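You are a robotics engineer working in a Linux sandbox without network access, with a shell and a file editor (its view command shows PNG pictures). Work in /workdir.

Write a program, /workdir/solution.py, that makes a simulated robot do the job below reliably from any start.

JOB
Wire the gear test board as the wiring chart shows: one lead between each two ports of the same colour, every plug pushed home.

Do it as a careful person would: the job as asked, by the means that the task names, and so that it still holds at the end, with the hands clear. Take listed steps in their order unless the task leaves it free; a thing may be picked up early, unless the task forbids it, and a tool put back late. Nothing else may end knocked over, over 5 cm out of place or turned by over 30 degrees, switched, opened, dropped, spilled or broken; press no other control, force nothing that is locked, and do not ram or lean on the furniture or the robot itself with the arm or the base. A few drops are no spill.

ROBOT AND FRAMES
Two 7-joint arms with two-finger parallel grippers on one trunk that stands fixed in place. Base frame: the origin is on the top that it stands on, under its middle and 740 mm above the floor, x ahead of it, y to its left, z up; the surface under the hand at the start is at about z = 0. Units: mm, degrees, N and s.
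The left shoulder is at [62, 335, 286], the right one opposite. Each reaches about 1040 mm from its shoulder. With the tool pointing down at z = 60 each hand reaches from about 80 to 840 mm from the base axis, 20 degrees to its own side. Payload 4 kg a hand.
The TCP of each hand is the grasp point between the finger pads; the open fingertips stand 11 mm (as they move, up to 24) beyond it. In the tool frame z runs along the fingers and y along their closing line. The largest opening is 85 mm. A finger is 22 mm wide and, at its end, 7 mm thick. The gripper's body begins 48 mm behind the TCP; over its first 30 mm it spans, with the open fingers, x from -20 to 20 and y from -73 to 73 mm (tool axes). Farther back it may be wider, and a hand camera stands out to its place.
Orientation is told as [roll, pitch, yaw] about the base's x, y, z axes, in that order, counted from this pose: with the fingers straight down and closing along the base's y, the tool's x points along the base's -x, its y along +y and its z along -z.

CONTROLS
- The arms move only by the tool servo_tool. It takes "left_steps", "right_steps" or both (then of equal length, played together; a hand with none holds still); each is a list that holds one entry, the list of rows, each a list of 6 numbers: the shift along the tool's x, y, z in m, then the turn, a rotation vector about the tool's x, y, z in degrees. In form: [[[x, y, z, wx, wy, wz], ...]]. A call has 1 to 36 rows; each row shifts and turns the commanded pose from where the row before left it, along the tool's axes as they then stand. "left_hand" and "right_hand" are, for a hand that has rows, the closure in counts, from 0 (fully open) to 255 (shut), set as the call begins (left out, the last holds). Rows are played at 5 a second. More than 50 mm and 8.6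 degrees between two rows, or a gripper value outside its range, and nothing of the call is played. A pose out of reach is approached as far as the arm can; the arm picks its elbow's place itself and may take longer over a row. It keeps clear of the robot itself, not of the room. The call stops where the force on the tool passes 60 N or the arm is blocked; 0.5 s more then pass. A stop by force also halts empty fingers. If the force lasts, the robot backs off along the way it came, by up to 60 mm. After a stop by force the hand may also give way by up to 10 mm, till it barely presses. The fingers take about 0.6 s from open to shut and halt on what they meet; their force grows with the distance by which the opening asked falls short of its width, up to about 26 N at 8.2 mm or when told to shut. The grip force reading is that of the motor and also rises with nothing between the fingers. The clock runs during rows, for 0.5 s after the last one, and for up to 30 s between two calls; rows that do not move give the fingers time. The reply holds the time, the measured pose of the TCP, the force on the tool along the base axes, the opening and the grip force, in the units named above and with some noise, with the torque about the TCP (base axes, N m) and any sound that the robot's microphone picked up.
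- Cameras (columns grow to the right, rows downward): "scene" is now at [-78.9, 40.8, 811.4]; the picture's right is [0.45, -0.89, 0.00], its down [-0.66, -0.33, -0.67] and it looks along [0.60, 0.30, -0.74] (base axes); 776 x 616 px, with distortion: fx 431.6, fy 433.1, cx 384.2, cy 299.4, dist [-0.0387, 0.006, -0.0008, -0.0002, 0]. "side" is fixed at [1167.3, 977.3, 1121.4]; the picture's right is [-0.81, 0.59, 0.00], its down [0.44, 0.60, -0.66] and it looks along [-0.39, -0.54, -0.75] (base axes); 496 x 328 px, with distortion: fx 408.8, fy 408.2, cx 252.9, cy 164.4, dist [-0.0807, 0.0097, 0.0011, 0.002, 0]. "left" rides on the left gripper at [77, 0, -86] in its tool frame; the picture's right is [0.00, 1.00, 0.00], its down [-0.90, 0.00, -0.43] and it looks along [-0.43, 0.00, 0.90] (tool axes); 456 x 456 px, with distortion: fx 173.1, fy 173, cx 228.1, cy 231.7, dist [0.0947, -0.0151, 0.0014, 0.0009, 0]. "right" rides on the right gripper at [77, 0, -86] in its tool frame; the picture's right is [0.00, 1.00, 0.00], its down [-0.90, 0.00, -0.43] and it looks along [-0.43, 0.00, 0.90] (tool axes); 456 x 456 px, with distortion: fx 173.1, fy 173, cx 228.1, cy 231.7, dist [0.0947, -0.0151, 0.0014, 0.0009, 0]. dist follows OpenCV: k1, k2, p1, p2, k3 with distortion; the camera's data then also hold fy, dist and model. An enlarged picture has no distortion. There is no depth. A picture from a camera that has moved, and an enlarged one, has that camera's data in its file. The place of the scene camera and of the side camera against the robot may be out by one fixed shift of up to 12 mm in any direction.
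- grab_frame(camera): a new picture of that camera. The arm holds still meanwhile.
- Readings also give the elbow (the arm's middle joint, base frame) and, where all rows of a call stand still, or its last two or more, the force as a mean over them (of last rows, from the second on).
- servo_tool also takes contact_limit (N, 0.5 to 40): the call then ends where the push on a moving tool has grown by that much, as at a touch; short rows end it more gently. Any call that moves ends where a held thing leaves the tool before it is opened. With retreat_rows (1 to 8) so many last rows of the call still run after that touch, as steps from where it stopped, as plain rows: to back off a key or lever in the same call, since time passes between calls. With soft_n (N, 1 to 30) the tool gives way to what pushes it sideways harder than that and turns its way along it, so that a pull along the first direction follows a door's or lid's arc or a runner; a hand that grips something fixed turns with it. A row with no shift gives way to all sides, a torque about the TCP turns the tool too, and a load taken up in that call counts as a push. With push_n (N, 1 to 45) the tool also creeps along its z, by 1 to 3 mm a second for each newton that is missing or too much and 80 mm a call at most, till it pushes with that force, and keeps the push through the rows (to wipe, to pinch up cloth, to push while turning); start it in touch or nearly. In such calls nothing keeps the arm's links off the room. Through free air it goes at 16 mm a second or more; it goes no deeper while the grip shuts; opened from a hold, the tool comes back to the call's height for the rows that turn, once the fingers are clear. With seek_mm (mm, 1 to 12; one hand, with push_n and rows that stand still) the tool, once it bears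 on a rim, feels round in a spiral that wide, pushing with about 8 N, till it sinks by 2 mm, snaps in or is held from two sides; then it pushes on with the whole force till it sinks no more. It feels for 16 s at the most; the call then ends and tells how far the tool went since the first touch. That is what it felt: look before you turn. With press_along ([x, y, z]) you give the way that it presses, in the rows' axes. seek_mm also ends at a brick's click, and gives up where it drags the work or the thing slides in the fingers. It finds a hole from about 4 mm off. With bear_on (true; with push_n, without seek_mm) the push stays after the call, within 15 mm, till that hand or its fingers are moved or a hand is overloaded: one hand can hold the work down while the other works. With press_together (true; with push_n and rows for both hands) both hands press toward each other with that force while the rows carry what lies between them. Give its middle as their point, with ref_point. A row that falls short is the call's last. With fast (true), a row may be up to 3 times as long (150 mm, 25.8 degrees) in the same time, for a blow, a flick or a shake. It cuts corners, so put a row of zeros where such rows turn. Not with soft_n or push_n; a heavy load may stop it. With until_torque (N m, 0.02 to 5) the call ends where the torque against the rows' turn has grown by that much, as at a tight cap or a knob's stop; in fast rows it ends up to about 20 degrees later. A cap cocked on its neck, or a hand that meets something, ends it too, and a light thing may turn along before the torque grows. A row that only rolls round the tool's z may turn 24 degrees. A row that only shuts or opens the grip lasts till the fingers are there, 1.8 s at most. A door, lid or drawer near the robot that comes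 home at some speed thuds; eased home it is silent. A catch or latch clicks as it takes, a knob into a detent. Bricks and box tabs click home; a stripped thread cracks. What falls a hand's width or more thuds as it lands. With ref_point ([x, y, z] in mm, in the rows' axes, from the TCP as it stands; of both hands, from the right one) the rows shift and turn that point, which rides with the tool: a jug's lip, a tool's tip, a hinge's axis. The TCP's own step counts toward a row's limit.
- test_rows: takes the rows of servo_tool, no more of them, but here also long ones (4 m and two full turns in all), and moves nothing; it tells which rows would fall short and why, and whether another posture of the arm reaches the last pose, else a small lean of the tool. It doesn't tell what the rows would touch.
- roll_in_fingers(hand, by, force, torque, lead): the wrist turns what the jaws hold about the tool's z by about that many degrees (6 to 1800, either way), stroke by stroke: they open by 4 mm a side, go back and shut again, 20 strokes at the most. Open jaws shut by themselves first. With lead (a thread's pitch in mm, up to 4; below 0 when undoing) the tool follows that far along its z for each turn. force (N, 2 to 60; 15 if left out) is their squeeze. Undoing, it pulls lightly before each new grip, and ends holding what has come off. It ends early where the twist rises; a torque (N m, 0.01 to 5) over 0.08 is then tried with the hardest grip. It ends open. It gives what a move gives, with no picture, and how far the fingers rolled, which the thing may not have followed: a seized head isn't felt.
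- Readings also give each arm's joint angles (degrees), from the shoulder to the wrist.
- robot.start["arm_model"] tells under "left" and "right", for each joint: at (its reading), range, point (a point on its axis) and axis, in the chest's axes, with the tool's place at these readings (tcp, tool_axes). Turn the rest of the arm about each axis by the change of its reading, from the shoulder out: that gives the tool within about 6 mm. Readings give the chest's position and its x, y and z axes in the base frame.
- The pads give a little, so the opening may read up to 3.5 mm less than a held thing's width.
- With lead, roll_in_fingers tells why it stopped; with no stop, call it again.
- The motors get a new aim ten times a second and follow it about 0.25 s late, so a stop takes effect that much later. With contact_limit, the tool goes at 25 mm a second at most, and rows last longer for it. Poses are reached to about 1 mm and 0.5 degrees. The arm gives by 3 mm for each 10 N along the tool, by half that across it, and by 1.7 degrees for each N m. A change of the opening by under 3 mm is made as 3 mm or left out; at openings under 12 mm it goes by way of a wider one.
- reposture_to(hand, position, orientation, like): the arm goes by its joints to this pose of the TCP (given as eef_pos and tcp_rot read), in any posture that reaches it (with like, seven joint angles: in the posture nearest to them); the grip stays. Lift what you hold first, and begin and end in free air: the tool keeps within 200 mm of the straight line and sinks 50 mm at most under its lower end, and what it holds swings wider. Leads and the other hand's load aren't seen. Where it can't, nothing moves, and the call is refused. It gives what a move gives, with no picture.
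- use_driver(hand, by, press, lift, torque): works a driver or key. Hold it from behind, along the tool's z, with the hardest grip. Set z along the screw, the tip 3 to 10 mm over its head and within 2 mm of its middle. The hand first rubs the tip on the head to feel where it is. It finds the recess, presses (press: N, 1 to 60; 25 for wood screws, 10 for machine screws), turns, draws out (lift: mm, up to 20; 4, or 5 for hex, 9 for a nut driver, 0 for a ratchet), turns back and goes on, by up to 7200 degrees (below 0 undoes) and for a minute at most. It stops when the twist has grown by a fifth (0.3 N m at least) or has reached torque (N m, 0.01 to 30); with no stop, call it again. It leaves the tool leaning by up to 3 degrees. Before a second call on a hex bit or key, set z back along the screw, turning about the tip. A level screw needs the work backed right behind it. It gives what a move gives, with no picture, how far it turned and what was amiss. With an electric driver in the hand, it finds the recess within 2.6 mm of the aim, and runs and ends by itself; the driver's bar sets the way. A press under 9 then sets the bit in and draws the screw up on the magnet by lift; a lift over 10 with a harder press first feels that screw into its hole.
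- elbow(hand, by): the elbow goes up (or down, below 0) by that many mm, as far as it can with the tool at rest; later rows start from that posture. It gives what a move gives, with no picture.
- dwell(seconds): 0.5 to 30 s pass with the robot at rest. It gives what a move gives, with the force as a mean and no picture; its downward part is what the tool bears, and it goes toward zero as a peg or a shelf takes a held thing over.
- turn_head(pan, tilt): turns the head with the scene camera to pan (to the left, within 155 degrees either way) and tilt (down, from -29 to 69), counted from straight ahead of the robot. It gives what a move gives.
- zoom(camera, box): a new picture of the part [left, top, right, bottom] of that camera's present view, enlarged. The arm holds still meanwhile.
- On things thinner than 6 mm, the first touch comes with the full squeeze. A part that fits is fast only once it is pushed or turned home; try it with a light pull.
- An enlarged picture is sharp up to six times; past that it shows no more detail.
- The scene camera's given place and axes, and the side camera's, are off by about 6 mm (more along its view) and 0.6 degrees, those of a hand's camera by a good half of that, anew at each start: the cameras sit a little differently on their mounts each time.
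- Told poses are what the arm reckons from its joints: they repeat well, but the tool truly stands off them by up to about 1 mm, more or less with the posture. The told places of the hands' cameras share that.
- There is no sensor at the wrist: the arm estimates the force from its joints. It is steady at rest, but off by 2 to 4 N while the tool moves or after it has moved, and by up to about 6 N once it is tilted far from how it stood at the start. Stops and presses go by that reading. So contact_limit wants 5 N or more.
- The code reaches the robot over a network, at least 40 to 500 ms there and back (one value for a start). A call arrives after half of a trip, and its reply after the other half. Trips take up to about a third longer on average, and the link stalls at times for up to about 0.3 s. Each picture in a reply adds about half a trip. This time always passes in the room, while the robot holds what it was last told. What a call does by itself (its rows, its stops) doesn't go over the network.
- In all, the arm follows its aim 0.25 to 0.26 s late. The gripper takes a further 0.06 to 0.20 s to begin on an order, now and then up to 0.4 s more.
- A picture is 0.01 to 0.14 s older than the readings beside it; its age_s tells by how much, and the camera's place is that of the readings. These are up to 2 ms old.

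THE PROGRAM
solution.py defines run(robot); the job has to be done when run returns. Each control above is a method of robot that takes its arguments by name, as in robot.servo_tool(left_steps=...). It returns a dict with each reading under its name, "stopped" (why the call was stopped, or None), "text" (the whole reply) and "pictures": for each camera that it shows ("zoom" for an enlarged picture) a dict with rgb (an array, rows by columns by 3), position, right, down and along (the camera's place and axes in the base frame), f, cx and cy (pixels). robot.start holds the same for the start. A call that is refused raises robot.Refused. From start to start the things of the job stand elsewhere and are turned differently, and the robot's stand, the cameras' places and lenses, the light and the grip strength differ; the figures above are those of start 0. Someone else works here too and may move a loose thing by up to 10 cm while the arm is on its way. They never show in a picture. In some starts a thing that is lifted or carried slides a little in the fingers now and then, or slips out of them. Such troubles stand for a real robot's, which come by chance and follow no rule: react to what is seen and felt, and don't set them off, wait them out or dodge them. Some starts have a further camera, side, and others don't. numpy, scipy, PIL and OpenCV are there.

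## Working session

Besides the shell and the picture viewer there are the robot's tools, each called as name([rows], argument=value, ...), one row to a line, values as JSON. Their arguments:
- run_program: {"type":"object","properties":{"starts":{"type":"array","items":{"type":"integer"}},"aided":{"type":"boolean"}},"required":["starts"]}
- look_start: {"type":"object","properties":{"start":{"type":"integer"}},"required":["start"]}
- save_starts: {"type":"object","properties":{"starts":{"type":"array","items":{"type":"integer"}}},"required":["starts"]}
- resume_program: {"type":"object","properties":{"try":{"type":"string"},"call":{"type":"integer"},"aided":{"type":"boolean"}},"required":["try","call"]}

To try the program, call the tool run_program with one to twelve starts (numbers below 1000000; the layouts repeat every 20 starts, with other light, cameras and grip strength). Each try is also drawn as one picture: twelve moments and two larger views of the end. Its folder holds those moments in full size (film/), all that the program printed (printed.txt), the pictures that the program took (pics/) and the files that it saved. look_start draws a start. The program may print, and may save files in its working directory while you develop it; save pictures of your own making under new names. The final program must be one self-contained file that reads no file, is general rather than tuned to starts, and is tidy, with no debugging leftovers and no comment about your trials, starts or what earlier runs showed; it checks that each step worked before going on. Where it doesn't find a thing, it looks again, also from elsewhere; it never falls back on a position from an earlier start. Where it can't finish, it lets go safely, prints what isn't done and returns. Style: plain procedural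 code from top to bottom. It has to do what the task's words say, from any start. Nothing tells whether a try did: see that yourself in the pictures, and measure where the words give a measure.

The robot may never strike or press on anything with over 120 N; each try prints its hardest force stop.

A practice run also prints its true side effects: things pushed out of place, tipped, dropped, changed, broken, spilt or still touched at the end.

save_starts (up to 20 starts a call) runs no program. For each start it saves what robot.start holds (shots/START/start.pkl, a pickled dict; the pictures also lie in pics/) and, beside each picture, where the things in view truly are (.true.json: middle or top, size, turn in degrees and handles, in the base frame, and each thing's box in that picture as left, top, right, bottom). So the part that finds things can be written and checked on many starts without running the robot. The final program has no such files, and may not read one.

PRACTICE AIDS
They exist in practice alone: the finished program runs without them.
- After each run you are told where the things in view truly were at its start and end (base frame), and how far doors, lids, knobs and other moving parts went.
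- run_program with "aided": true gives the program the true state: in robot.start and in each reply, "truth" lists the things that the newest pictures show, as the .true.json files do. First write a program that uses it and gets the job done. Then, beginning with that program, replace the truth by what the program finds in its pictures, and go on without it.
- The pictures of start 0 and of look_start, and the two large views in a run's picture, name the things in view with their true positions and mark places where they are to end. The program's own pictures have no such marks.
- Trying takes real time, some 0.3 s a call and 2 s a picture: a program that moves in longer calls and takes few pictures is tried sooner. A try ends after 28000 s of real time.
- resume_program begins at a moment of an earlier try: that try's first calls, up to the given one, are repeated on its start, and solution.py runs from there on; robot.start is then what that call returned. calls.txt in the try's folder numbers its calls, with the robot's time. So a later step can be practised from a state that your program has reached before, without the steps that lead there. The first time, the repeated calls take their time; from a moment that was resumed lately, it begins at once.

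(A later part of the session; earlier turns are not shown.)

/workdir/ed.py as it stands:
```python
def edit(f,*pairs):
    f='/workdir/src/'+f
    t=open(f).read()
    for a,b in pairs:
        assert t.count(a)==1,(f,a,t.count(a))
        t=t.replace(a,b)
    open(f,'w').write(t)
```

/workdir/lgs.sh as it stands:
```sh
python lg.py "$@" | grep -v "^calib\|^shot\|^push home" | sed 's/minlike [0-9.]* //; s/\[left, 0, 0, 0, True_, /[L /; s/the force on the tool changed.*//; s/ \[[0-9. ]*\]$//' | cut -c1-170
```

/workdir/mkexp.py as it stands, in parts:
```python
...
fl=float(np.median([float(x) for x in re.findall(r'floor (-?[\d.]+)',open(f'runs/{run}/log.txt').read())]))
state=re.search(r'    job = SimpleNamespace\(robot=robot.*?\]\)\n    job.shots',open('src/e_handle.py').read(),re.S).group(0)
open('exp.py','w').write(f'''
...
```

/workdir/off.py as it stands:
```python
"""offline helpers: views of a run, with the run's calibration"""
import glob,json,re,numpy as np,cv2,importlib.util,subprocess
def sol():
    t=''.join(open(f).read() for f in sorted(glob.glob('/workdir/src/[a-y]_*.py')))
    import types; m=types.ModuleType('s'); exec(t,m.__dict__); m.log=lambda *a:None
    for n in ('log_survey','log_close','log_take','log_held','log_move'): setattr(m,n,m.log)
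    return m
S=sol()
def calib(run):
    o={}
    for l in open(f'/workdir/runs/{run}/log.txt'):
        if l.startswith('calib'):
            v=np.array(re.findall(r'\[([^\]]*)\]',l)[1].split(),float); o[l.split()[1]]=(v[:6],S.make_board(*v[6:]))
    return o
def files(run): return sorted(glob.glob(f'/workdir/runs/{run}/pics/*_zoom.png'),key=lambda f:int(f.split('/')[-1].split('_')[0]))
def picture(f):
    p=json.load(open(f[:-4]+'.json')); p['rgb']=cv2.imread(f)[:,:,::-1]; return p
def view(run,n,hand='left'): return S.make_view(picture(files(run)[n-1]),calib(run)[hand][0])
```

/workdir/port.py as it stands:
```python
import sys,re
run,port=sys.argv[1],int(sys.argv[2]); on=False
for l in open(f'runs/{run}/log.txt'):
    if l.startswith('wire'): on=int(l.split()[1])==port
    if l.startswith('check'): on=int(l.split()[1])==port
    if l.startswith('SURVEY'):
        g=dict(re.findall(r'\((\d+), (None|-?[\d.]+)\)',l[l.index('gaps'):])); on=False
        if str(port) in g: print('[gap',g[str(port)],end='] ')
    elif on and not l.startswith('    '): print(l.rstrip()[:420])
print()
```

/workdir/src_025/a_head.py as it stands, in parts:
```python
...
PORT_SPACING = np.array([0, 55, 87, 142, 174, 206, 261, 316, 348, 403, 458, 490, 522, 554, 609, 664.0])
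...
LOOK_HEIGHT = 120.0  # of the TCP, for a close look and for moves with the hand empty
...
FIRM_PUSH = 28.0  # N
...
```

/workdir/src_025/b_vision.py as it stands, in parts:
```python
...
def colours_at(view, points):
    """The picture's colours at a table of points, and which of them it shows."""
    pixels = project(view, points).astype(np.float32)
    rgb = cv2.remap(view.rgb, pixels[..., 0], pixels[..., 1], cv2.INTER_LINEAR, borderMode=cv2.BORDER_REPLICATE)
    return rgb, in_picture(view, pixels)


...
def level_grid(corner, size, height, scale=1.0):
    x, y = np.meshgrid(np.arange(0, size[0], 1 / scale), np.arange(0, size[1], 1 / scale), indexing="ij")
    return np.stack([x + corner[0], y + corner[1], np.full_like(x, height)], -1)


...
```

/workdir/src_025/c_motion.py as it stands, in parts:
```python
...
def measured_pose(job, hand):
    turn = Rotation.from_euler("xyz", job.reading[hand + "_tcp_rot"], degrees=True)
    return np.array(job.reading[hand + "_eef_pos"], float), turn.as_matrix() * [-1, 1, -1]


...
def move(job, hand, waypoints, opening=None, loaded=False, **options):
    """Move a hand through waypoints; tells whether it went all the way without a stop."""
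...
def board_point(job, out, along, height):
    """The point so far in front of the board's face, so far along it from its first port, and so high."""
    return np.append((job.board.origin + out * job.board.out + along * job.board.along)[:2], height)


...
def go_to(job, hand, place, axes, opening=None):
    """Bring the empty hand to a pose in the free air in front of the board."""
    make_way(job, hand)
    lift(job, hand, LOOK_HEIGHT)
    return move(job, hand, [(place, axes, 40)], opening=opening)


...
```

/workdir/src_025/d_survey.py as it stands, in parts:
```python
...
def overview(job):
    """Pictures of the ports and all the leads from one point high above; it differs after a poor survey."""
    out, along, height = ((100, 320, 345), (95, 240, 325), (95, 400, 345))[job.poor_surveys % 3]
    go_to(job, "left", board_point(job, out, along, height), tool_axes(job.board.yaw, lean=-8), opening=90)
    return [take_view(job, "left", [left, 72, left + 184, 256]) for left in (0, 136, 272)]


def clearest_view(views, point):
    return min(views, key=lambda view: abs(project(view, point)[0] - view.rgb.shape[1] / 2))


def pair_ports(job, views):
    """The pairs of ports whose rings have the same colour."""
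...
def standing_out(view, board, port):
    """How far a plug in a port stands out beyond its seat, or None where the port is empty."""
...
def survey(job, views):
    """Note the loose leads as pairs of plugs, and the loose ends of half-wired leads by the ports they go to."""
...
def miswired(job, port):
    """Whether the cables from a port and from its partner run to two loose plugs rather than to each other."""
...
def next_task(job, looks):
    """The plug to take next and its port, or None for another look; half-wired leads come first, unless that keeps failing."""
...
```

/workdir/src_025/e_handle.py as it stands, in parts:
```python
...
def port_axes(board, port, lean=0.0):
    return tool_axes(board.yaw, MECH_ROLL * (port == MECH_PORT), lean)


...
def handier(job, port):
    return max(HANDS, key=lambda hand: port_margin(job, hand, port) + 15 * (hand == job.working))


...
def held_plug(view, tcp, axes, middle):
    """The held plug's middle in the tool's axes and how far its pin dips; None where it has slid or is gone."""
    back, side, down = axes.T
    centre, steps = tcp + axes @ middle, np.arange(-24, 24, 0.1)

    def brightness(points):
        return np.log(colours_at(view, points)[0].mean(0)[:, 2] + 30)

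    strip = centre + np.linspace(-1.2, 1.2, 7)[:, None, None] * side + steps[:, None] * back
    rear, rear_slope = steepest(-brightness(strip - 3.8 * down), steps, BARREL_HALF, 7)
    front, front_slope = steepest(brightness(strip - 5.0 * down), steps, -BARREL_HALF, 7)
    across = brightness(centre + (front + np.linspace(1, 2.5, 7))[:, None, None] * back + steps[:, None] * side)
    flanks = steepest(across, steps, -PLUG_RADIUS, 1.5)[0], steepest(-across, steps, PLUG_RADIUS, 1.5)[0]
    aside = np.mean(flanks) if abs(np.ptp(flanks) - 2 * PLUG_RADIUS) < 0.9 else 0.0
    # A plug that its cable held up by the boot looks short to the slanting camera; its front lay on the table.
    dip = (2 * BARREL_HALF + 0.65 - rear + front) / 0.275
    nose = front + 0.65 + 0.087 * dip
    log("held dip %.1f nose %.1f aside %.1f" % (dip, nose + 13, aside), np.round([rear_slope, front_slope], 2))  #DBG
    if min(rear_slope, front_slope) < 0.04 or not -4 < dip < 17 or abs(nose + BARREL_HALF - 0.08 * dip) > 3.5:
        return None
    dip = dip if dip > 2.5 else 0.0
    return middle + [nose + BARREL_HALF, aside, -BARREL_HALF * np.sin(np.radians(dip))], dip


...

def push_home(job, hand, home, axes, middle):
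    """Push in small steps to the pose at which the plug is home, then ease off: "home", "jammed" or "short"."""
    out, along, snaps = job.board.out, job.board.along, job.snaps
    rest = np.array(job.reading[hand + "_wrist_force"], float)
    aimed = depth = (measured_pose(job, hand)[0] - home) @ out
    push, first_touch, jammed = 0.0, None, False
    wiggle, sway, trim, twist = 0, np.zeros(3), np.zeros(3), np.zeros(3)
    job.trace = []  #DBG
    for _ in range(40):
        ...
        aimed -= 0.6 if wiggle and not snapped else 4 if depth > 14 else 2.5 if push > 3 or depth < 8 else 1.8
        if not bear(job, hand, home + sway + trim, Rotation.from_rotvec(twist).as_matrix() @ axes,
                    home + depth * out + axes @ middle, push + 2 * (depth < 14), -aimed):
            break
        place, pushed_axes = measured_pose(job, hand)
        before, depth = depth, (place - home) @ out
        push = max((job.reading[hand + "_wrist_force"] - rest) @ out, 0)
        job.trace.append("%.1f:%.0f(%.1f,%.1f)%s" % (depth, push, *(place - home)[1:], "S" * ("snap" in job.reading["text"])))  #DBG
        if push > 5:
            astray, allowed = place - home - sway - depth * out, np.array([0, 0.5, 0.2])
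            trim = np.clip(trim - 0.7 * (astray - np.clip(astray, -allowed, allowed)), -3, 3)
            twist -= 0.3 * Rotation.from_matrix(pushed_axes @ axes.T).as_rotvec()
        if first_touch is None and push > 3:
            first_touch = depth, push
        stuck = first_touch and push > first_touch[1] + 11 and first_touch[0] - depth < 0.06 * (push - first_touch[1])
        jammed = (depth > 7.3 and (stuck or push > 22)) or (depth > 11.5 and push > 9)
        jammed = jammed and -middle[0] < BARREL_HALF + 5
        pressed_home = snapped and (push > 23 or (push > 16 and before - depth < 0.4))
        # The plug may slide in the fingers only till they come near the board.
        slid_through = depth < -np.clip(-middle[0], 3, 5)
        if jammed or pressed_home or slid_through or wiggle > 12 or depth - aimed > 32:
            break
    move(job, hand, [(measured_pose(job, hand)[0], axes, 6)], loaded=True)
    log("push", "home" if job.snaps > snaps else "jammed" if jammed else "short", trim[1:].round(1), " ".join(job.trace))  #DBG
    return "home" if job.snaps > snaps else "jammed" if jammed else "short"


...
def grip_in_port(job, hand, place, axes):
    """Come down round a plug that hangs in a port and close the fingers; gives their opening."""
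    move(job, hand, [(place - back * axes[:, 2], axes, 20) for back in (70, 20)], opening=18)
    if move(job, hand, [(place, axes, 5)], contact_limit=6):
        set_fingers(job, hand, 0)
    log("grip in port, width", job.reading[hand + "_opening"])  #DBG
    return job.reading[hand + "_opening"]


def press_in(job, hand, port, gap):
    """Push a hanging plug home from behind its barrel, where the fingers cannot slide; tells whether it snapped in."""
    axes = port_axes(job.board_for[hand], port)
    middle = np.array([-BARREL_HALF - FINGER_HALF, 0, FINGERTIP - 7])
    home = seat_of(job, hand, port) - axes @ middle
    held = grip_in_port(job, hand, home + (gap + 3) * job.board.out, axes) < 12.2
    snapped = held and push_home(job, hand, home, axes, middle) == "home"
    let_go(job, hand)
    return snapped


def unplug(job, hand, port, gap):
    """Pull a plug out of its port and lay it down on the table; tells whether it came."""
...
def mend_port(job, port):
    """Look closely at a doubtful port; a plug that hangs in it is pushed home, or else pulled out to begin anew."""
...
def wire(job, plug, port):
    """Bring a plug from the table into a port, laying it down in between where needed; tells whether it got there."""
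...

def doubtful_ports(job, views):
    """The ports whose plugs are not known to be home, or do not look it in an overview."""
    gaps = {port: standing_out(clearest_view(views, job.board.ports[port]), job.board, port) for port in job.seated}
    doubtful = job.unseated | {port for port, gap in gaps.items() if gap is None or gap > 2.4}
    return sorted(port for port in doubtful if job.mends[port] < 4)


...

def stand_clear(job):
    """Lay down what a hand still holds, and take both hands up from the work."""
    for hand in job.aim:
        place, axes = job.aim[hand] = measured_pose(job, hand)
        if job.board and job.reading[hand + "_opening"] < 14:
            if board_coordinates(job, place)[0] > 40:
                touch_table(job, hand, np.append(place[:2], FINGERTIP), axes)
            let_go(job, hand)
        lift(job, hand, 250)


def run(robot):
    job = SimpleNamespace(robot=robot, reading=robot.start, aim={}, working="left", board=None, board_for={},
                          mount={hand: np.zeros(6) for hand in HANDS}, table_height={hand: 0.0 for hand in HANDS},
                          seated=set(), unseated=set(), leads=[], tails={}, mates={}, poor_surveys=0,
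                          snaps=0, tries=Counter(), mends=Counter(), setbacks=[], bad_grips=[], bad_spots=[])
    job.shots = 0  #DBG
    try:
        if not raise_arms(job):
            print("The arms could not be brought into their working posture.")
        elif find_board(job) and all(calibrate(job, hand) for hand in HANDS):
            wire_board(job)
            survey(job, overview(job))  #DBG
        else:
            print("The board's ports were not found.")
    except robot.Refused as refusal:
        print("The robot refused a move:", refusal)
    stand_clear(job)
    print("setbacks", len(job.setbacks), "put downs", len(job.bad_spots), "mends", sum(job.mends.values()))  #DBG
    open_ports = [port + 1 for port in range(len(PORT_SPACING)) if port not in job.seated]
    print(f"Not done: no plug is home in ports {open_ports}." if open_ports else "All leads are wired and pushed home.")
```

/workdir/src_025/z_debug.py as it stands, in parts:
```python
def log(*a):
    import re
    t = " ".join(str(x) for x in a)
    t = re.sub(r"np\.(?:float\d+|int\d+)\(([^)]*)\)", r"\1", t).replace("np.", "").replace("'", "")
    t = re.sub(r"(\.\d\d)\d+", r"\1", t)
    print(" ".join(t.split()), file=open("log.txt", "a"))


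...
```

View /workdir/v/m.png

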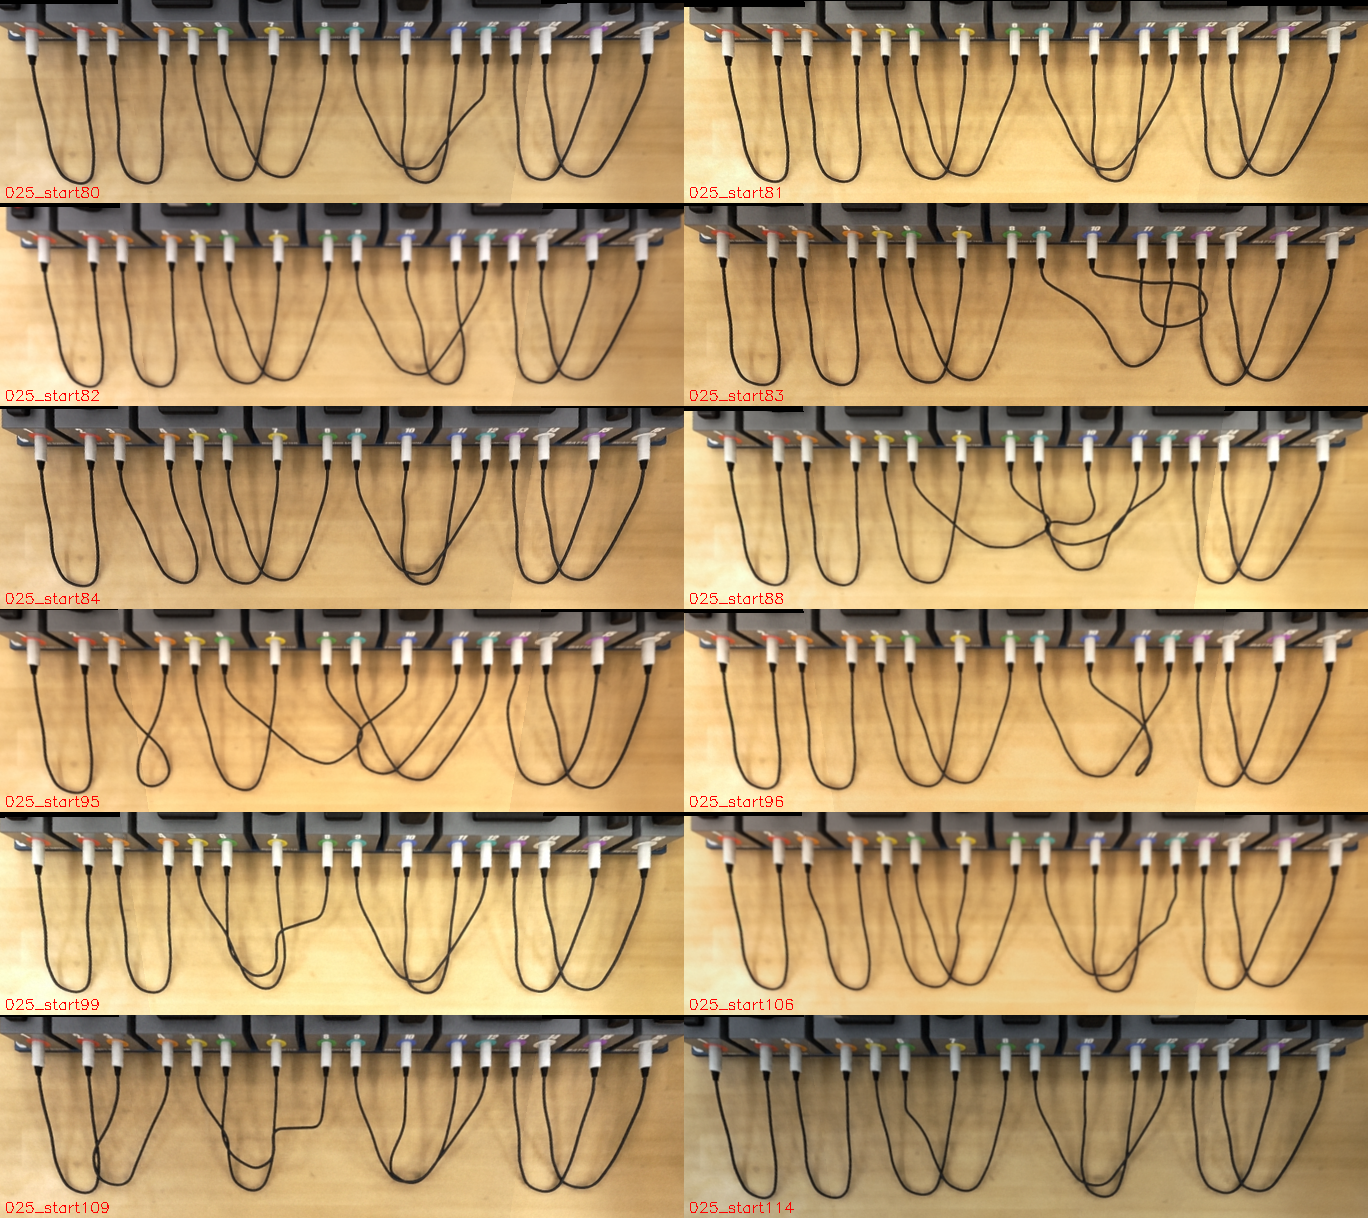

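```bash
cd /workdir && grep SURVEY runs/025_start84/log.txt | tail -1 | sed 's/.*gaps//'; python lg.py 025_start88 18 22 | grep -v "^shot\|^close\|^wiring" | sed 's/minlike.*tails//; s/\[left, 0, 0, 0, True_, /[L /; s/the force on the tool changed.*//' | cut -c1-150
```

```text
 [(0, 0.9), (1, 0.9), (2, 0.9), (3, 0.9), (4, 0.7), (5, 0.7), (6, 0.7), (7, 0.7), (8, 0.7), (9, 1.9), (10, 0.7), (11, 0.7), (12, 0.7), (13, 0.7), (14, 0.7), (15, 0.9)]
SURVEY 18 shot 102 t 941.3 plugs 1 seated 15  [(7,0,[6.0,40.0])] 
wire 7 [587. 268. 6.] 60 [left, 0, 11, 17, False, 7.41]
take c5.6 st7 op16 touch -0.1 floor 0.2 width 10.8
draw 30 30.0
put down [610. 288. 6.] 0
wire 7 [610. 288. 6.] 0 [L -1.0]
take c0.0 st5 op21 direct touch 0.2 floor 0.2 width 10.8
draw 21 21.0
held dip 17.6 nose 2.2 aside 1.0 [0.19 0.12]
put down [640. 288. 6.] 0
wire 7 [640. 288. 6.] 0 [L -1.0]
SURVEY 19 shot 109 t 1009.3 plugs 1 seated 15  [(7,0,[40.0,40.0])] 
wire 7 [625. 282. 6.] 8 [L -1.0]
take c0.0 st5 op21 direct touch 0.1 floor 0.1 width 10.8
held dip 18.4 nose 1.2 aside 0.9 [0.16 0.13]
put down [610. 258. 6.] 0
wire 7 [610. 258. 6.] 0 [L -1.0]
take c0.0 st5 op21 direct touch 0.2 floor 0.2 width 10.8
draw 20 20.0
held dip 10.7 nose 2.5 aside 0.7 [0.21 0.14]
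push home 0.1:23(0.0,-0.1)
SURVEY 20 shot 119 t 1089.6 plugs 0 seated 16  [] 
```

```bash
cd /workdir && python port.py 025_start84 9 | cut -c1-420 | tail -7; python - <<'EOF'
from off import *
run='025_start84'; f=files(run); n=len(f); b=calib(run)['left'][1]
vs=[view(run,k) for k in (n-2,n-1,n)]
v=S.clearest_view(vs,b.ports[9])
g=S.level_grid(b.ports[8]+[-12,-15,0],(70,175),30.0,6.0)
cv2.imwrite('v/m.png',S.colours_at(v,g)[0][:,:,::-1].astype(np.uint8))
EOF
```

```text
close 66 [([9.4, 36.0], 0, 1.47), ([-0.2, 0.0], 2, 1.48)]
take c0.0 st5 op21 direct touch -0.9 floor -0.9 width 10.8
shot 67 []
held dip -0.9 nose -1.7 aside -0.9 [0.21 0.08]
hole [ 0.5 -0.3] 1.09
push home [0. 0.] 11.5:0(-0.4,0.7) 9.8:0(-0.4,-0.2) 7.9:0(0.0,-0.4) 6.4:2(0.3,-0.2) 4.9:4(0.0,0.2) 4.0:6(0.1,-0.0) 2.7:10(0.2,0.1) 0.7:9(0.2,-0.2) -1.3:11(0.4,0.1)S -1.3:16(0.2,0.2) -1.4:20(0.3,0.2)
[gap 0.4] [gap 0.9] [gap 0.7] [gap 1.4] [gap 1.6] [gap 1.9] 
```

View /workdir/v/m.png

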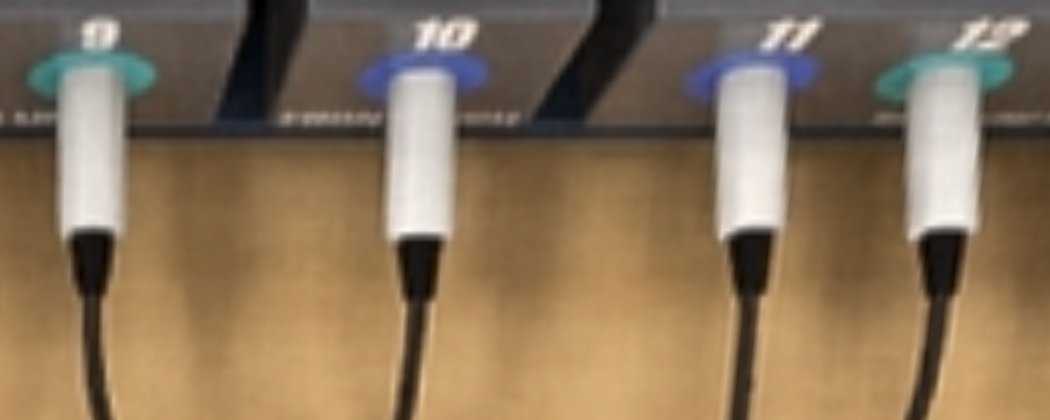

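```bash
cd /workdir && cat > creep.py <<'EOF'
import glob,re,sys,numpy as np
allv=[]
for d in sorted(sum([glob.glob(f'runs/{p}_start*') for p in sys.argv[1:]],[])):
    H={}
    for l in open(d+'/log.txt'):
        if l.startswith('SURVEY'):
            g={p:v for p,v in eval(l[l.index('gaps')+4:]) if v is not None}
            if len(g)<3: continue
            m=np.median(list(g.values()))
            for p,v in g.items(): H.setdefault(p,[]).append(round(float(v-m),1))
    for p,h in H.items():
        allv.append(h[-1])
        if h[-1]>=0.6: print(d[5:],p,' '.join(map(str,h[-12:])))
print(len(allv),np.histogram(allv,[-3,-.75,-.45,-.15,.15,.35,.55,.75,1.05,1.55,9])[0])
EOF
python creep.py 015 019 024 025
```

```text
015_start25 4 1.5 1.2 1.3 1.5 1.3 1.2 1.3 1.2 1.0
015_start25 15 1.0 1.2 1.5
015_start26 2 0.5 0.0 0.4 0.2 0.5 0.5 0.5 0.5 0.2 0.5 0.7
015_start26 9 0.5 0.5 0.2 0.7
015_start27 2 1.0 0.7 0.9 0.8 1.0 0.8 0.7 0.8 0.6 1.0 1.0 1.0
015_start31 13 1.0 0.9 1.0 0.6 0.7 0.5 0.7 0.6 0.7 0.6 0.7 0.8
015_start31 6 0.5 0.2 0.5 0.4 0.5 0.3 0.5 0.8
015_start32 0 1.0 1.0 0.8 1.3
015_start32 2 0.5 0.8
015_start33 3 0.8 1.0 1.0 1.0 1.0 1.3 1.0 1.0 1.1 1.2 1.3 1.1
015_start34 12 1.3 1.3 1.2 0.9 0.9 1.1 1.2 1.4 1.0 1.2 1.0 1.0
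015_start34 5 1.5 1.7 1.7 1.7 1.5 1.5
015_start35 4 0.7 0.5 0.5 0.5 0.8 0.7 0.7 0.4 0.5 0.8 0.4 0.8
019_start37 4 0.2 0.3 0.0 0.0 1.3 1.2
019_start39 7 0.0 0.0 0.2 0.8 0.0 1.4 1.5 1.5 1.5 1.4 1.5 1.5
019_start40 9 0.0 0.0 0.0 0.7
019_start44 9 -0.3 -0.2 -0.2 0.6 0.5 0.8 0.7 0.7 0.7 0.8
024_start65 13 0.0 0.6 0.2 0.7
024_start71 0 0.5 0.5 0.0 0.7
024_start74 0 0.4 0.2 0.4 0.2 0.3 0.5 0.5 0.6 0.8 0.6
024_start77 0 0.3 0.3 0.3 0.4 0.4 0.8 0.8 0.7 0.4 0.6 0.5 0.9
024_start77 1 0.3 0.0 0.0 0.4 0.4 0.5 0.5 0.7 0.2 0.4 0.5 0.9
024_start77 2 0.0 0.0 0.0 0.1 0.2 0.3 0.5 0.5 0.2 0.4 0.5 0.6
024_start77 3 0.0 0.0 0.0 0.1 0.2 0.3 0.5 0.2 0.4 0.4 0.2 0.6
024_start77 4 0.2 0.1 0.5 0.6
024_start77 5 0.6
025_start114 3 0.7 0.2 0.2 0.0 0.1 0.2 0.0 0.0 0.0 0.2 0.5 0.7
025_start114 1 0.2 0.3 0.2 0.3 0.4 0.2 0.2 0.2 0.5 0.8 0.7
025_start114 0 0.7 0.2 0.3 0.6 0.5 0.2 0.2 0.5 0.8 0.7
025_start114 4 0.0 0.1 0.4 0.0 0.2 0.0 0.2 0.8 0.7
025_start83 0 0.3 0.2 -0.2 1.0 0.8 0.8 0.7 0.7 0.8 0.9 0.5 0.8
025_start84 9 -0.3 0.0 0.0 0.7 0.7 1.2
735 [  0  18 163 354 133  35  14  11   7   0]
```

```bash
cd /workdir && python - <<'EOF'
import glob,numpy as np
SP=np.array([0, 55, 87, 142, 174, 206, 261, 316, 348, 403, 458, 490, 522, 554, 609, 664.0]); out=[]
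for d in sorted(sum([glob.glob(f'runs/{p}_start*') for p in ('019','024','025')],[])):
    l=[l for l in open(d+'/log.txt') if l.startswith('SURVEY')][-1]
    g={p:v for p,v in eval(l[l.index('gaps')+4:]) if v is not None}
    for p in g:
        near=sorted(g,key=lambda q:abs(q-p))[:7]; out.append((round(float(g[p]-np.median([g[q] for q in near])),2),d[5:],p))
print(sorted(out)[::-1][:12]); print(sum(o[0]>0.35 for o in out),len(out))
EOF
python - <<'EOF'
from ed import edit
edit('e_handle.py',
('def push_home(job, hand, home, axes, middle):','def push_home(job, hand, home, axes, middle, seated=False):'),
('        pressed_home = snapped and (push > 23 or (push > 16 and before - depth < 0.4))\n',
 '        pressed_home = push > FIRM_PUSH - 2 if seated else snapped and (push > 23 or (push > 16 and before - depth < 0.4))\n'),
('"""Push a hanging plug home from behind its barrel, where the fingers cannot slide; tells whether it snapped in."""',
 '"""Push a plug in a port home from behind its barrel, where the fingers cannot slide; tells whether it snapped in."""'),
('snapped = held and push_home(job, hand, home, axes, middle) == "home"','snapped = held and push_home(job, hand, home, axes, middle, port in job.seated) == "home"'),
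('not -4 < dip < 17 or','not -4 < dip < 20 or'))
t=open('src/e_handle.py').read()
old=t[t.index('def doubtful_ports('):t.index('def stand_clear(')]
new='''def seat_gaps(job, views):
    return {port: standing_out(clearest_view(views, job.board.ports[port]), job.board, port) for port in job.seated}


def checked_overview(job):
    """An overview, taken after seeing to the plugs that are not known to be home or do not look it."""
    views = overview(job)
    doubtful = job.unseated | {port for port, gap in seat_gaps(job, views).items() if gap is None or gap > 2.4}
    doubtful = sorted(port for port in doubtful if job.mends[port] < 4)
    for port in doubtful:
        mend_port(job, port)
    return overview(job) if doubtful else views


def press_proud_plugs(job, views):
    """Press home again the plugs that a tug at their cables has left standing out of the row; tells whether there were any."""
    gaps = {port: gap for port, gap in seat_gaps(job, views).items() if gap is not None}
    proud = [port for port in sorted(gaps) if job.presses[port] < 2
             and gaps[port] > 0.55 + np.median([gaps[near] for near in sorted(gaps, key=lambda near: abs(near - port))[:7]])]
    log("proud", proud, [round(gaps[p], 1) for p in sorted(gaps)])  #DBG
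    for port in proud:
        job.presses[port] += 1
        hand, board = handier(job, port), job.board
        if go_to(job, hand, board_point(job, 40, PORT_SPACING[port], LOOK_HEIGHT), port_axes(board, port), opening=18):
            press_in(job, hand, port, 1)
    return bool(proud)


def wire_board(job):
    """Fill one port after the other, with a fresh survey before each, till all are done or there is no way on."""
    views = overview(job)
    job.pairs = pair_ports(job, views)
    job.partner = {port: mate for pair in job.pairs for port, mate in (pair, pair[::-1])}
    looks, newest = 0, None
    while sum(job.tries.values()) < 40 and looks < 5:
        survey(job, views)
        looks += 1
        if len(job.seated) == len(job.partner):
            if not press_proud_plugs(job, views):
                return
        elif newest is not None and job.mends[newest] < 2 and miswired(job, newest):
            job.mends[newest] += 1
            job.seated.discard(newest)
            if not any(unplug(job, handier(job, newest), newest, gap) for gap in (1, 3)):
                return
        elif task := next_task(job, looks):
            plug, port = task
            job.tries[port] += 1
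            looks, newest = 0, port
            if not wire(job, plug, port):
                job.setbacks.append(plug)
        views = checked_overview(job)


'''
edit('e_handle.py',(old,new),('snaps=0, tries=Counter(), mends=Counter(), setbacks=[], bad_grips=[], bad_spots=[])','snaps=0, tries=Counter(), mends=Counter(), presses=Counter(), setbacks=[], bad_grips=[], bad_spots=[])'),
('            survey(job, overview(job))  #DBG\n',''),
('"mends", sum(job.mends.values()))','"mends", sum(job.mends.values()), "presses", dict(job.presses))'))
EOF
grep -n "def unplug" -A8 src/e_handle.py | head -12; grep zoom runs/019_start37/calls.txt | tail -1;  grep zoom runs/025_start84/calls.txt | tail -1
```

```text
[(1.2, '025_start84', 9), (1.2, '019_start39', 7), (1.0, '019_start44', 9), (1.0, '019_start37', 4), (0.7, '024_start65', 13), (0.7, '019_start43', 9), (0.7, '019_start40', 9), (0.5, '025_start95', 9), (0.5, '025_start83', 0), (0.5, '025_start80', 6), (0.5, '024_start73', 11), (0.5, '019_start48', 9)]
13 575
388:def unplug(job, hand, port, gap):
389-    """Pull a plug out of its port and lay it down on the table; tells whether it came."""
390-    out, axes = job.board.out, port_axes(job.board_for[hand], port)
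391-    station = 8
392-    middle = np.array([-station, 0, FINGERTIP - 4.5])
393-    place = seat_of(job, hand, port) - axes @ middle + gap * out
394-    held = 9.5 < grip_in_port(job, hand, place, axes) < 12.2
395-    rest = np.array(job.reading[hand + "_wrist_force"], float)
396-    lead = pull = drawn = 0.0
558 1046.9 s zoom
508 764.8 s zoom
```

save_starts(starts=[37,84])

```text
shots/37: start.pkl, pics/000_scene.true.json, pics/000_right.true.json, pics/000_left.true.json, pics/000_side.true.json
shots/84: start.pkl, pics/000_scene.true.json, pics/000_right.true.json, pics/000_left.true.json, pics/000_side.true.json
```

```bash
cd /workdir && python - <<'EOF'
from ed import edit
edit('e_handle.py',
('''    move(job, hand, [(place - back * axes[:, 2], axes, 20) for back in (70, 20)], opening=18)
    if move(job, hand, [(place, axes, 5)], contact_limit=6):
''','''    above = go_to(job, hand, place - 75 * axes[:, 2], axes, opening=18) and move(job, hand, [(place - 25 * axes[:, 2], axes, 20)])
    if above and move(job, hand, [(place, axes, 5)], contact_limit=6):
'''),
('''        hand, board = handier(job, port), job.board
        if go_to(job, hand, board_point(job, 40, PORT_SPACING[port], LOOK_HEIGHT), port_axes(board, port), opening=18):
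            press_in(job, hand, port, 1)
''','''        press_in(job, handier(job, port), port, 1)
'''))
EOF
cat > body.py <<'EOF'
globals()["pair_ports"] = lambda job, views: job.pairs
wire_board(job)
for port in (0, 8, 12, 15):
    press_in(job, handier(job, port), port, 1)
press_proud_plugs(job, overview(job))
print(len(job.seated), dict(job.presses))
EOF
python mkexp.py 019_start37 0,1,2,3,4,5,6,7,8,9,10,11,12,13,14,15 "" body.py
```

```text
1399 lines
```

resume_program(try="019_start37", call=558)

```text
start 37: the program ran to its end; ended at 1189 s after 87 calls; force stops 0; side effects: none; picture: runs/027_start37/film.png
truly, at the start (base frame, mm): gear lead middle [749.0, -107.0, 2.0]; white plug middle [655.0, -112.0, 6.0], turned 81.0 degrees; white plug middle [661.0, -74.0, 6.0], turned 81.0 degrees; gear lead middle [796.0, -34.0, 2.0]; white plug middle [701.0, -38.0, 6.0], turned 81.0 degrees; white plug middle [707.0, 0.0, 6.0], turned 81.0 degrees; gear lead middle [782.0, 91.0, 2.0]; white plug middle [689.0, 75.0, 6.0], turned 88.0 degrees; white plug middle [690.0, 113.0, 6.0], turned 88.0 degrees; gear lead middle [679.0, 143.0, 4.0]; white plug middle [619.0, 68.0, 6.0], turned 121.0 degrees; white plug middle [599.0, 100.0, 5.0], turned 121.0 degrees; gear lead middle [700.0, 180.0, 2.0]; white plug middle [613.0, 144.0, 6.0], turned 101.0 degrees; white plug middle [606.0, 182.0, 6.0], turned 101.0 degrees; gear lead middle [707.0, 244.0, 2.0]
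truly, at the end (base frame, mm): gear lead middle [654.0, -101.0, 16.0]; white plug middle [563.0, -127.0, 30.0], turned 89.0 degrees; white plug middle [563.0, -72.0, 30.0], turned 90.0 degrees; gear lead middle [654.0, -15.0, 16.0]; white plug middle [563.0, -40.0, 30.0], turned 90.0 degrees; white plug middle [563.0, 15.0, 30.0], turned 90.0 degrees; gear lead middle [642.0, 112.0, 15.0]; white plug middle [563.0, 47.0, 30.0], turned 91.0 degrees; white plug middle [563.0, 134.0, 30.0], turned 90.0 degrees; gear lead middle [650.0, 135.0, 19.0]; white plug middle [563.0, 79.0, 30.0], turned 90.0 degrees; white plug middle [563.0, 189.0, 30.0], turned 90.0 degrees; gear lead middle [649.0, 293.0, 19.0]; white plug middle [564.0, 221.0, 31.0], turned 92.0 degrees; white plug middle [563.0, 363.0, 30.0], turned 90.0 degrees; gear lead middle [654.0, 305.0, 15.0]
16 {4: 1}
```

```bash
cd /workdir && grep -v "^    " runs/027_start37/log.txt | grep -v "^SURVEY" | cut -c1-330; grep -c "stopped" runs/027_start37/log.txt
```

```text
proud [4] [0.7, 0.7, 0.7, 0.7, 1.7, 0.4, 0.7, 0.4, 0.2, 0.4, 0.4, 0.2, 0.4, 0.4, 0.4, 0.4]
grip in port, width 6.8
push short [-1. -3.] 3.8:3(0.3,0.3) 3.7:8(0.5,0.5) 3.6:11(0.5,0.7) 3.6:14(0.9,0.9) 3.2:18(1.0,0.9) 3.2:22(0.8,1.0) 3.2:25(0.6,0.9) 3.2:28(0.7,0.9)
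proud [] [0.7, 0.7, 0.9, 0.7, 0.7, 0.4, 0.4, 0.7, 0.4, 0.4, 0.4, 0.2, 0.4, 0.4, 0.4, 0.4]
grip in port, width 6.4
push short [ 0. -3.] 4.0:4(0.0,0.9) 4.0:6(-0.1,1.2) 4.0:11(-0.3,1.2) 4.0:14(-0.4,1.1) 4.0:19(-0.4,1.0) 4.1:23(-0.4,0.8) 4.0:27(-0.3,0.8)
grip in port, width 6.8
push short [-0.6 -0.6] 3.5:5(0.7,-0.4) 3.5:9(0.7,-0.2) 3.5:12(0.7,-0.1) 3.6:15(0.7,0.0) 3.5:21(0.7,0.4) 3.6:24(0.6,0.4) 3.6:28(0.6,0.5)
grip in port, width 6.8
push short [ 0.2 -1.7] 4.3:3(-0.3,0.4) 4.1:7(-0.4,0.6) 4.3:12(-0.5,0.6) 4.3:15(-0.4,0.6) 4.3:19(-0.5,0.5) 4.2:24(-0.6,0.5) 4.2:27(-0.6,0.5)
grip in port, width 6.8
push short [ 0.5 -0.2] 4.1:3(-0.2,0.2) 4.1:7(-0.2,0.3) 4.1:11(-0.4,0.3) 4.0:16(-0.6,0.3) 4.2:18(-0.6,0.1) 4.1:21(-0.6,0.1) 3.9:25(-0.6,0.2) 4.0:27(-0.7,0.1)
proud [] [0.9, 0.7, 0.7, 0.7, 0.7, 0.7, 0.7, 0.4, 0.2, 0.4, 0.4, 0.4, 0.4, 0.7, 0.7, 0.4]
0
```

```bash
cd /workdir && python - <<'EOF'
from ed import edit
edit('e_handle.py',('        if push > 5:\n            astray','        if push > 5 and not seated:\n            astray'))
EOF
sed -i 's/(0, 8, 12, 15)/(0, 5, 8)/' body.py; python mkexp.py 025_start84 0,1,2,3,4,5,6,7,8,9,10,11,12,13,14,15 "" body.py
```

```text
1399 lines
```

resume_program(try="025_start84", call=508)

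```text
start 84: the program ran to its end; ended at 860 s after 75 calls; force stops 0; side effects: none; picture: runs/028_start84/film.png
truly, at the start (base frame, mm): gear lead middle [778.0, -34.0, 2.0]; white plug middle [685.0, -50.0, 6.0], turned 88.0 degrees; white plug middle [686.0, -12.0, 6.0], turned 88.0 degrees; gear lead middle [709.0, 15.0, 2.0]; white plug middle [613.0, 28.0, 6.0], turned 59.0 degrees; white plug middle [633.0, 60.0, 6.0], turned 59.0 degrees; gear lead middle [763.0, 245.0, 2.0]; white plug middle [674.0, 213.0, 6.0], turned 98.0 degrees; white plug middle [669.0, 251.0, 6.0], turned 98.0 degrees; gear lead middle [689.0, 174.0, 2.0]; white plug middle [595.0, 183.0, 6.0], turned 73.0 degrees; white plug middle [606.0, 219.0, 6.0], turned 73.0 degrees; gear lead middle [661.0, 291.0, 2.0]; white plug middle [570.0, 269.0, 6.0], turned 92.0 degrees; white plug middle [568.0, 307.0, 6.0], turned 92.0 degrees; gear lead middle [719.0, 342.0, 2.0]
truly, at the end (base frame, mm): gear lead middle [604.0, -51.0, 16.0]; white plug middle [513.0, -77.0, 30.0], turned 88.0 degrees; white plug middle [513.0, -22.0, 30.0], turned 90.0 degrees; gear lead middle [602.0, 53.0, 16.0]; white plug middle [513.0, 10.0, 30.0], turned 90.0 degrees; white plug middle [513.0, 65.0, 30.0], turned 90.0 degrees; gear lead middle [602.0, 183.0, 17.0]; white plug middle [513.0, 128.0, 31.0], turned 88.0 degrees; white plug middle [513.0, 239.0, 30.0], turned 90.0 degrees; gear lead middle [603.0, 140.0, 16.0]; white plug middle [513.0, 97.0, 30.0], turned 90.0 degrees; white plug middle [513.0, 184.0, 30.0], turned 90.0 degrees; gear lead middle [599.0, 341.0, 18.0]; white plug middle [513.0, 271.0, 30.0], turned 90.0 degrees; white plug middle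 [513.0, 413.0, 30.0], turned 90.0 degrees; gear lead middle [602.0, 351.0, 12.0]
16 {9: 1}
```

```bash
cd /workdir && d=$(ls -d runs/*_start84 | tail -1); grep -v "^    " $d/log.txt | grep -v "^SURVEY" | cut -c1-250
```

```text
proud [9] [0.9, 0.9, 0.9, 0.7, 0.9, 0.9, 0.9, 0.9, 0.9, 1.6, 0.9, 0.9, 0.9, 0.9, 0.9, 0.9]
grip in port, width 6.8
push short [0. 0.] 4.4:3(-0.7,-0.1) 4.3:6(-0.8,0.1) 4.1:11(-0.5,0.8) 4.1:14(-0.5,1.0) 4.0:17(-0.2,1.2) 3.9:21(-0.3,1.3) 3.9:25(-0.3,1.2) 3.7:29(-0.3,1.3)
proud [] [0.9, 0.9, 0.9, 0.9, 0.7, 0.7, 0.7, 0.7, 0.9, 0.7, 0.9, 0.7, 0.7, 0.7, 0.7, 0.9]
grip in port, width 6.5
push short [0. 0.] 4.0:4(-0.1,0.7) 3.9:8(-0.2,1.0) 4.0:10(-0.3,0.9) 3.9:12(-0.3,1.2) 3.9:18(-0.5,0.9) 3.9:20(-0.6,1.0) 3.8:25(-0.7,1.1) 3.6:28(-0.7,1.1)
grip in port, width 6.5
push short [0. 0.] 4.3:3(-0.2,0.5) 4.2:6(-0.3,0.7) 4.0:10(-0.4,1.0) 4.2:13(-0.6,0.9) 4.1:16(-0.7,1.0) 4.2:18(-0.8,1.0) 4.2:24(-1.3,1.6) 4.2:27(-1.5,1.7)
grip in port, width 6.8
push short [0. 0.] 3.3:4(-0.2,0.4) 3.3:7(-0.3,0.6) 3.3:10(-0.3,0.6) 3.3:15(-0.1,0.9) 3.4:18(0.0,0.8) 3.2:23(0.0,0.9) 3.2:25(-0.1,0.9) 3.1:27(-0.1,0.9)
proud [] [1.2, 0.9, 0.9, 0.7, 0.9, 0.7, 0.7, 0.7, 0.7, 0.7, 0.9, 0.7, 0.7, 0.7, 0.9, 0.7]
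```

```bash
cd /workdir && python - <<'EOF'
from ed import edit
edit('e_handle.py',('        if push > 5 and not seated:\n            astray','        if push > 5:\n            astray'),
('''    held = grip_in_port(job, hand, home + (gap + 3) * job.board.out, axes) < 12.2
''','''    held = grip_in_port(job, hand, home + (gap + 3) * job.board.out, axes) < 12.2
    if port in job.seated:
        home = measured_pose(job, hand)[0] - gap * job.board.out
'''))
EOF
python mkexp.py 025_start84 0,1,2,3,4,5,6,7,8,9,10,11,12,13,14,15 "" body.py
```

```text
1401 lines
```

resume_program(try="025_start84", call=508)

```text
start 84: the program ran to its end; ended at 859 s after 74 calls; force stops 0; side effects: none; picture: runs/029_start84/film.png
truly, at the start (base frame, mm): gear lead middle [778.0, -34.0, 2.0]; white plug middle [685.0, -50.0, 6.0], turned 88.0 degrees; white plug middle [686.0, -12.0, 6.0], turned 88.0 degrees; gear lead middle [709.0, 15.0, 2.0]; white plug middle [613.0, 28.0, 6.0], turned 59.0 degrees; white plug middle [633.0, 60.0, 6.0], turned 59.0 degrees; gear lead middle [763.0, 245.0, 2.0]; white plug middle [674.0, 213.0, 6.0], turned 98.0 degrees; white plug middle [669.0, 251.0, 6.0], turned 98.0 degrees; gear lead middle [689.0, 174.0, 2.0]; white plug middle [595.0, 183.0, 6.0], turned 73.0 degrees; white plug middle [606.0, 219.0, 6.0], turned 73.0 degrees; gear lead middle [661.0, 291.0, 2.0]; white plug middle [570.0, 269.0, 6.0], turned 92.0 degrees; white plug middle [568.0, 307.0, 6.0], turned 92.0 degrees; gear lead middle [719.0, 342.0, 2.0]
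truly, at the end (base frame, mm): gear lead middle [604.0, -51.0, 16.0]; white plug middle [513.0, -77.0, 30.0], turned 89.0 degrees; white plug middle [513.0, -22.0, 30.0], turned 90.0 degrees; gear lead middle [602.0, 53.0, 16.0]; white plug middle [513.0, 10.0, 30.0], turned 90.0 degrees; white plug middle [513.0, 65.0, 30.0], turned 90.0 degrees; gear lead middle [602.0, 183.0, 16.0]; white plug middle [513.0, 128.0, 30.0], turned 88.0 degrees; white plug middle [513.0, 239.0, 30.0], turned 90.0 degrees; gear lead middle [603.0, 140.0, 16.0]; white plug middle [513.0, 97.0, 30.0], turned 90.0 degrees; white plug middle [513.0, 184.0, 30.0], turned 90.0 degrees; gear lead middle [599.0, 341.0, 18.0]; white plug middle [513.0, 271.0, 30.0], turned 90.0 degrees; white plug middle [513.0, 413.0, 30.0], turned 90.0 degrees; gear lead middle [602.0, 351.0, 12.0]
16 {9: 1}
```

```bash
cd /workdir && d=$(ls -d runs/*_start84 | tail -1); grep -v "^    " $d/log.txt | grep -v "^SURVEY\|^grip" | cut -c1-250
```

```text
proud [9] [0.9, 0.9, 0.9, 0.7, 0.9, 0.9, 0.9, 0.9, 0.9, 1.6, 0.9, 0.7, 0.7, 0.7, 0.7, 0.7]
push short [ 0.5 -3. ] 0.9:3(-0.2,0.2) 0.8:7(-0.2,0.5) 0.5:10(-0.1,0.7) 0.5:15(-0.4,1.0) 0.6:17(-0.4,1.0) 0.3:21(-0.7,1.3) 0.4:24(-0.8,1.3) 0.3:26(-0.7,1.3)
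proud [] [0.9, 0.9, 0.9, 0.9, 0.9, 0.9, 0.9, 0.9, 0.9, 1.1, 1.1, 0.9, 1.1, 0.9, 1.1, 1.1]
push short [ 0. -2.2] 0.9:3(-0.0,0.2) 0.7:8(-0.1,0.5) 0.7:11(-0.1,0.6) 0.7:15(-0.2,0.7) 0.7:18(-0.1,0.7) 0.7:21(-0.1,0.7) 0.7:24(-0.3,0.7) 0.7:28(-0.2,0.6)
push short [ 0.5 -2.2] 0.9:3(-0.1,0.2) 1.0:6(-0.3,0.2) 1.0:11(-0.4,0.8) 1.0:15(-0.3,0.7) 1.1:17(-0.6,0.6) 1.1:21(-0.5,0.7) 1.0:25(-0.8,0.8) 1.1:28(-0.8,0.8)
push short [ 0. -2.] 0.9:4(-0.0,0.4) 0.9:8(-0.1,0.6) 1.0:11(-0.2,0.8) 1.0:15(-0.1,0.7) 1.0:20(-0.1,0.7) 1.0:23(-0.1,0.6) 1.0:26(-0.0,0.6)
proud [] [1.4, 1.1, 1.1, 0.9, 1.1, 1.1, 0.9, 0.9, 0.9, 1.1, 1.1, 1.1, 1.1, 1.1, 1.1, 1.1]
```

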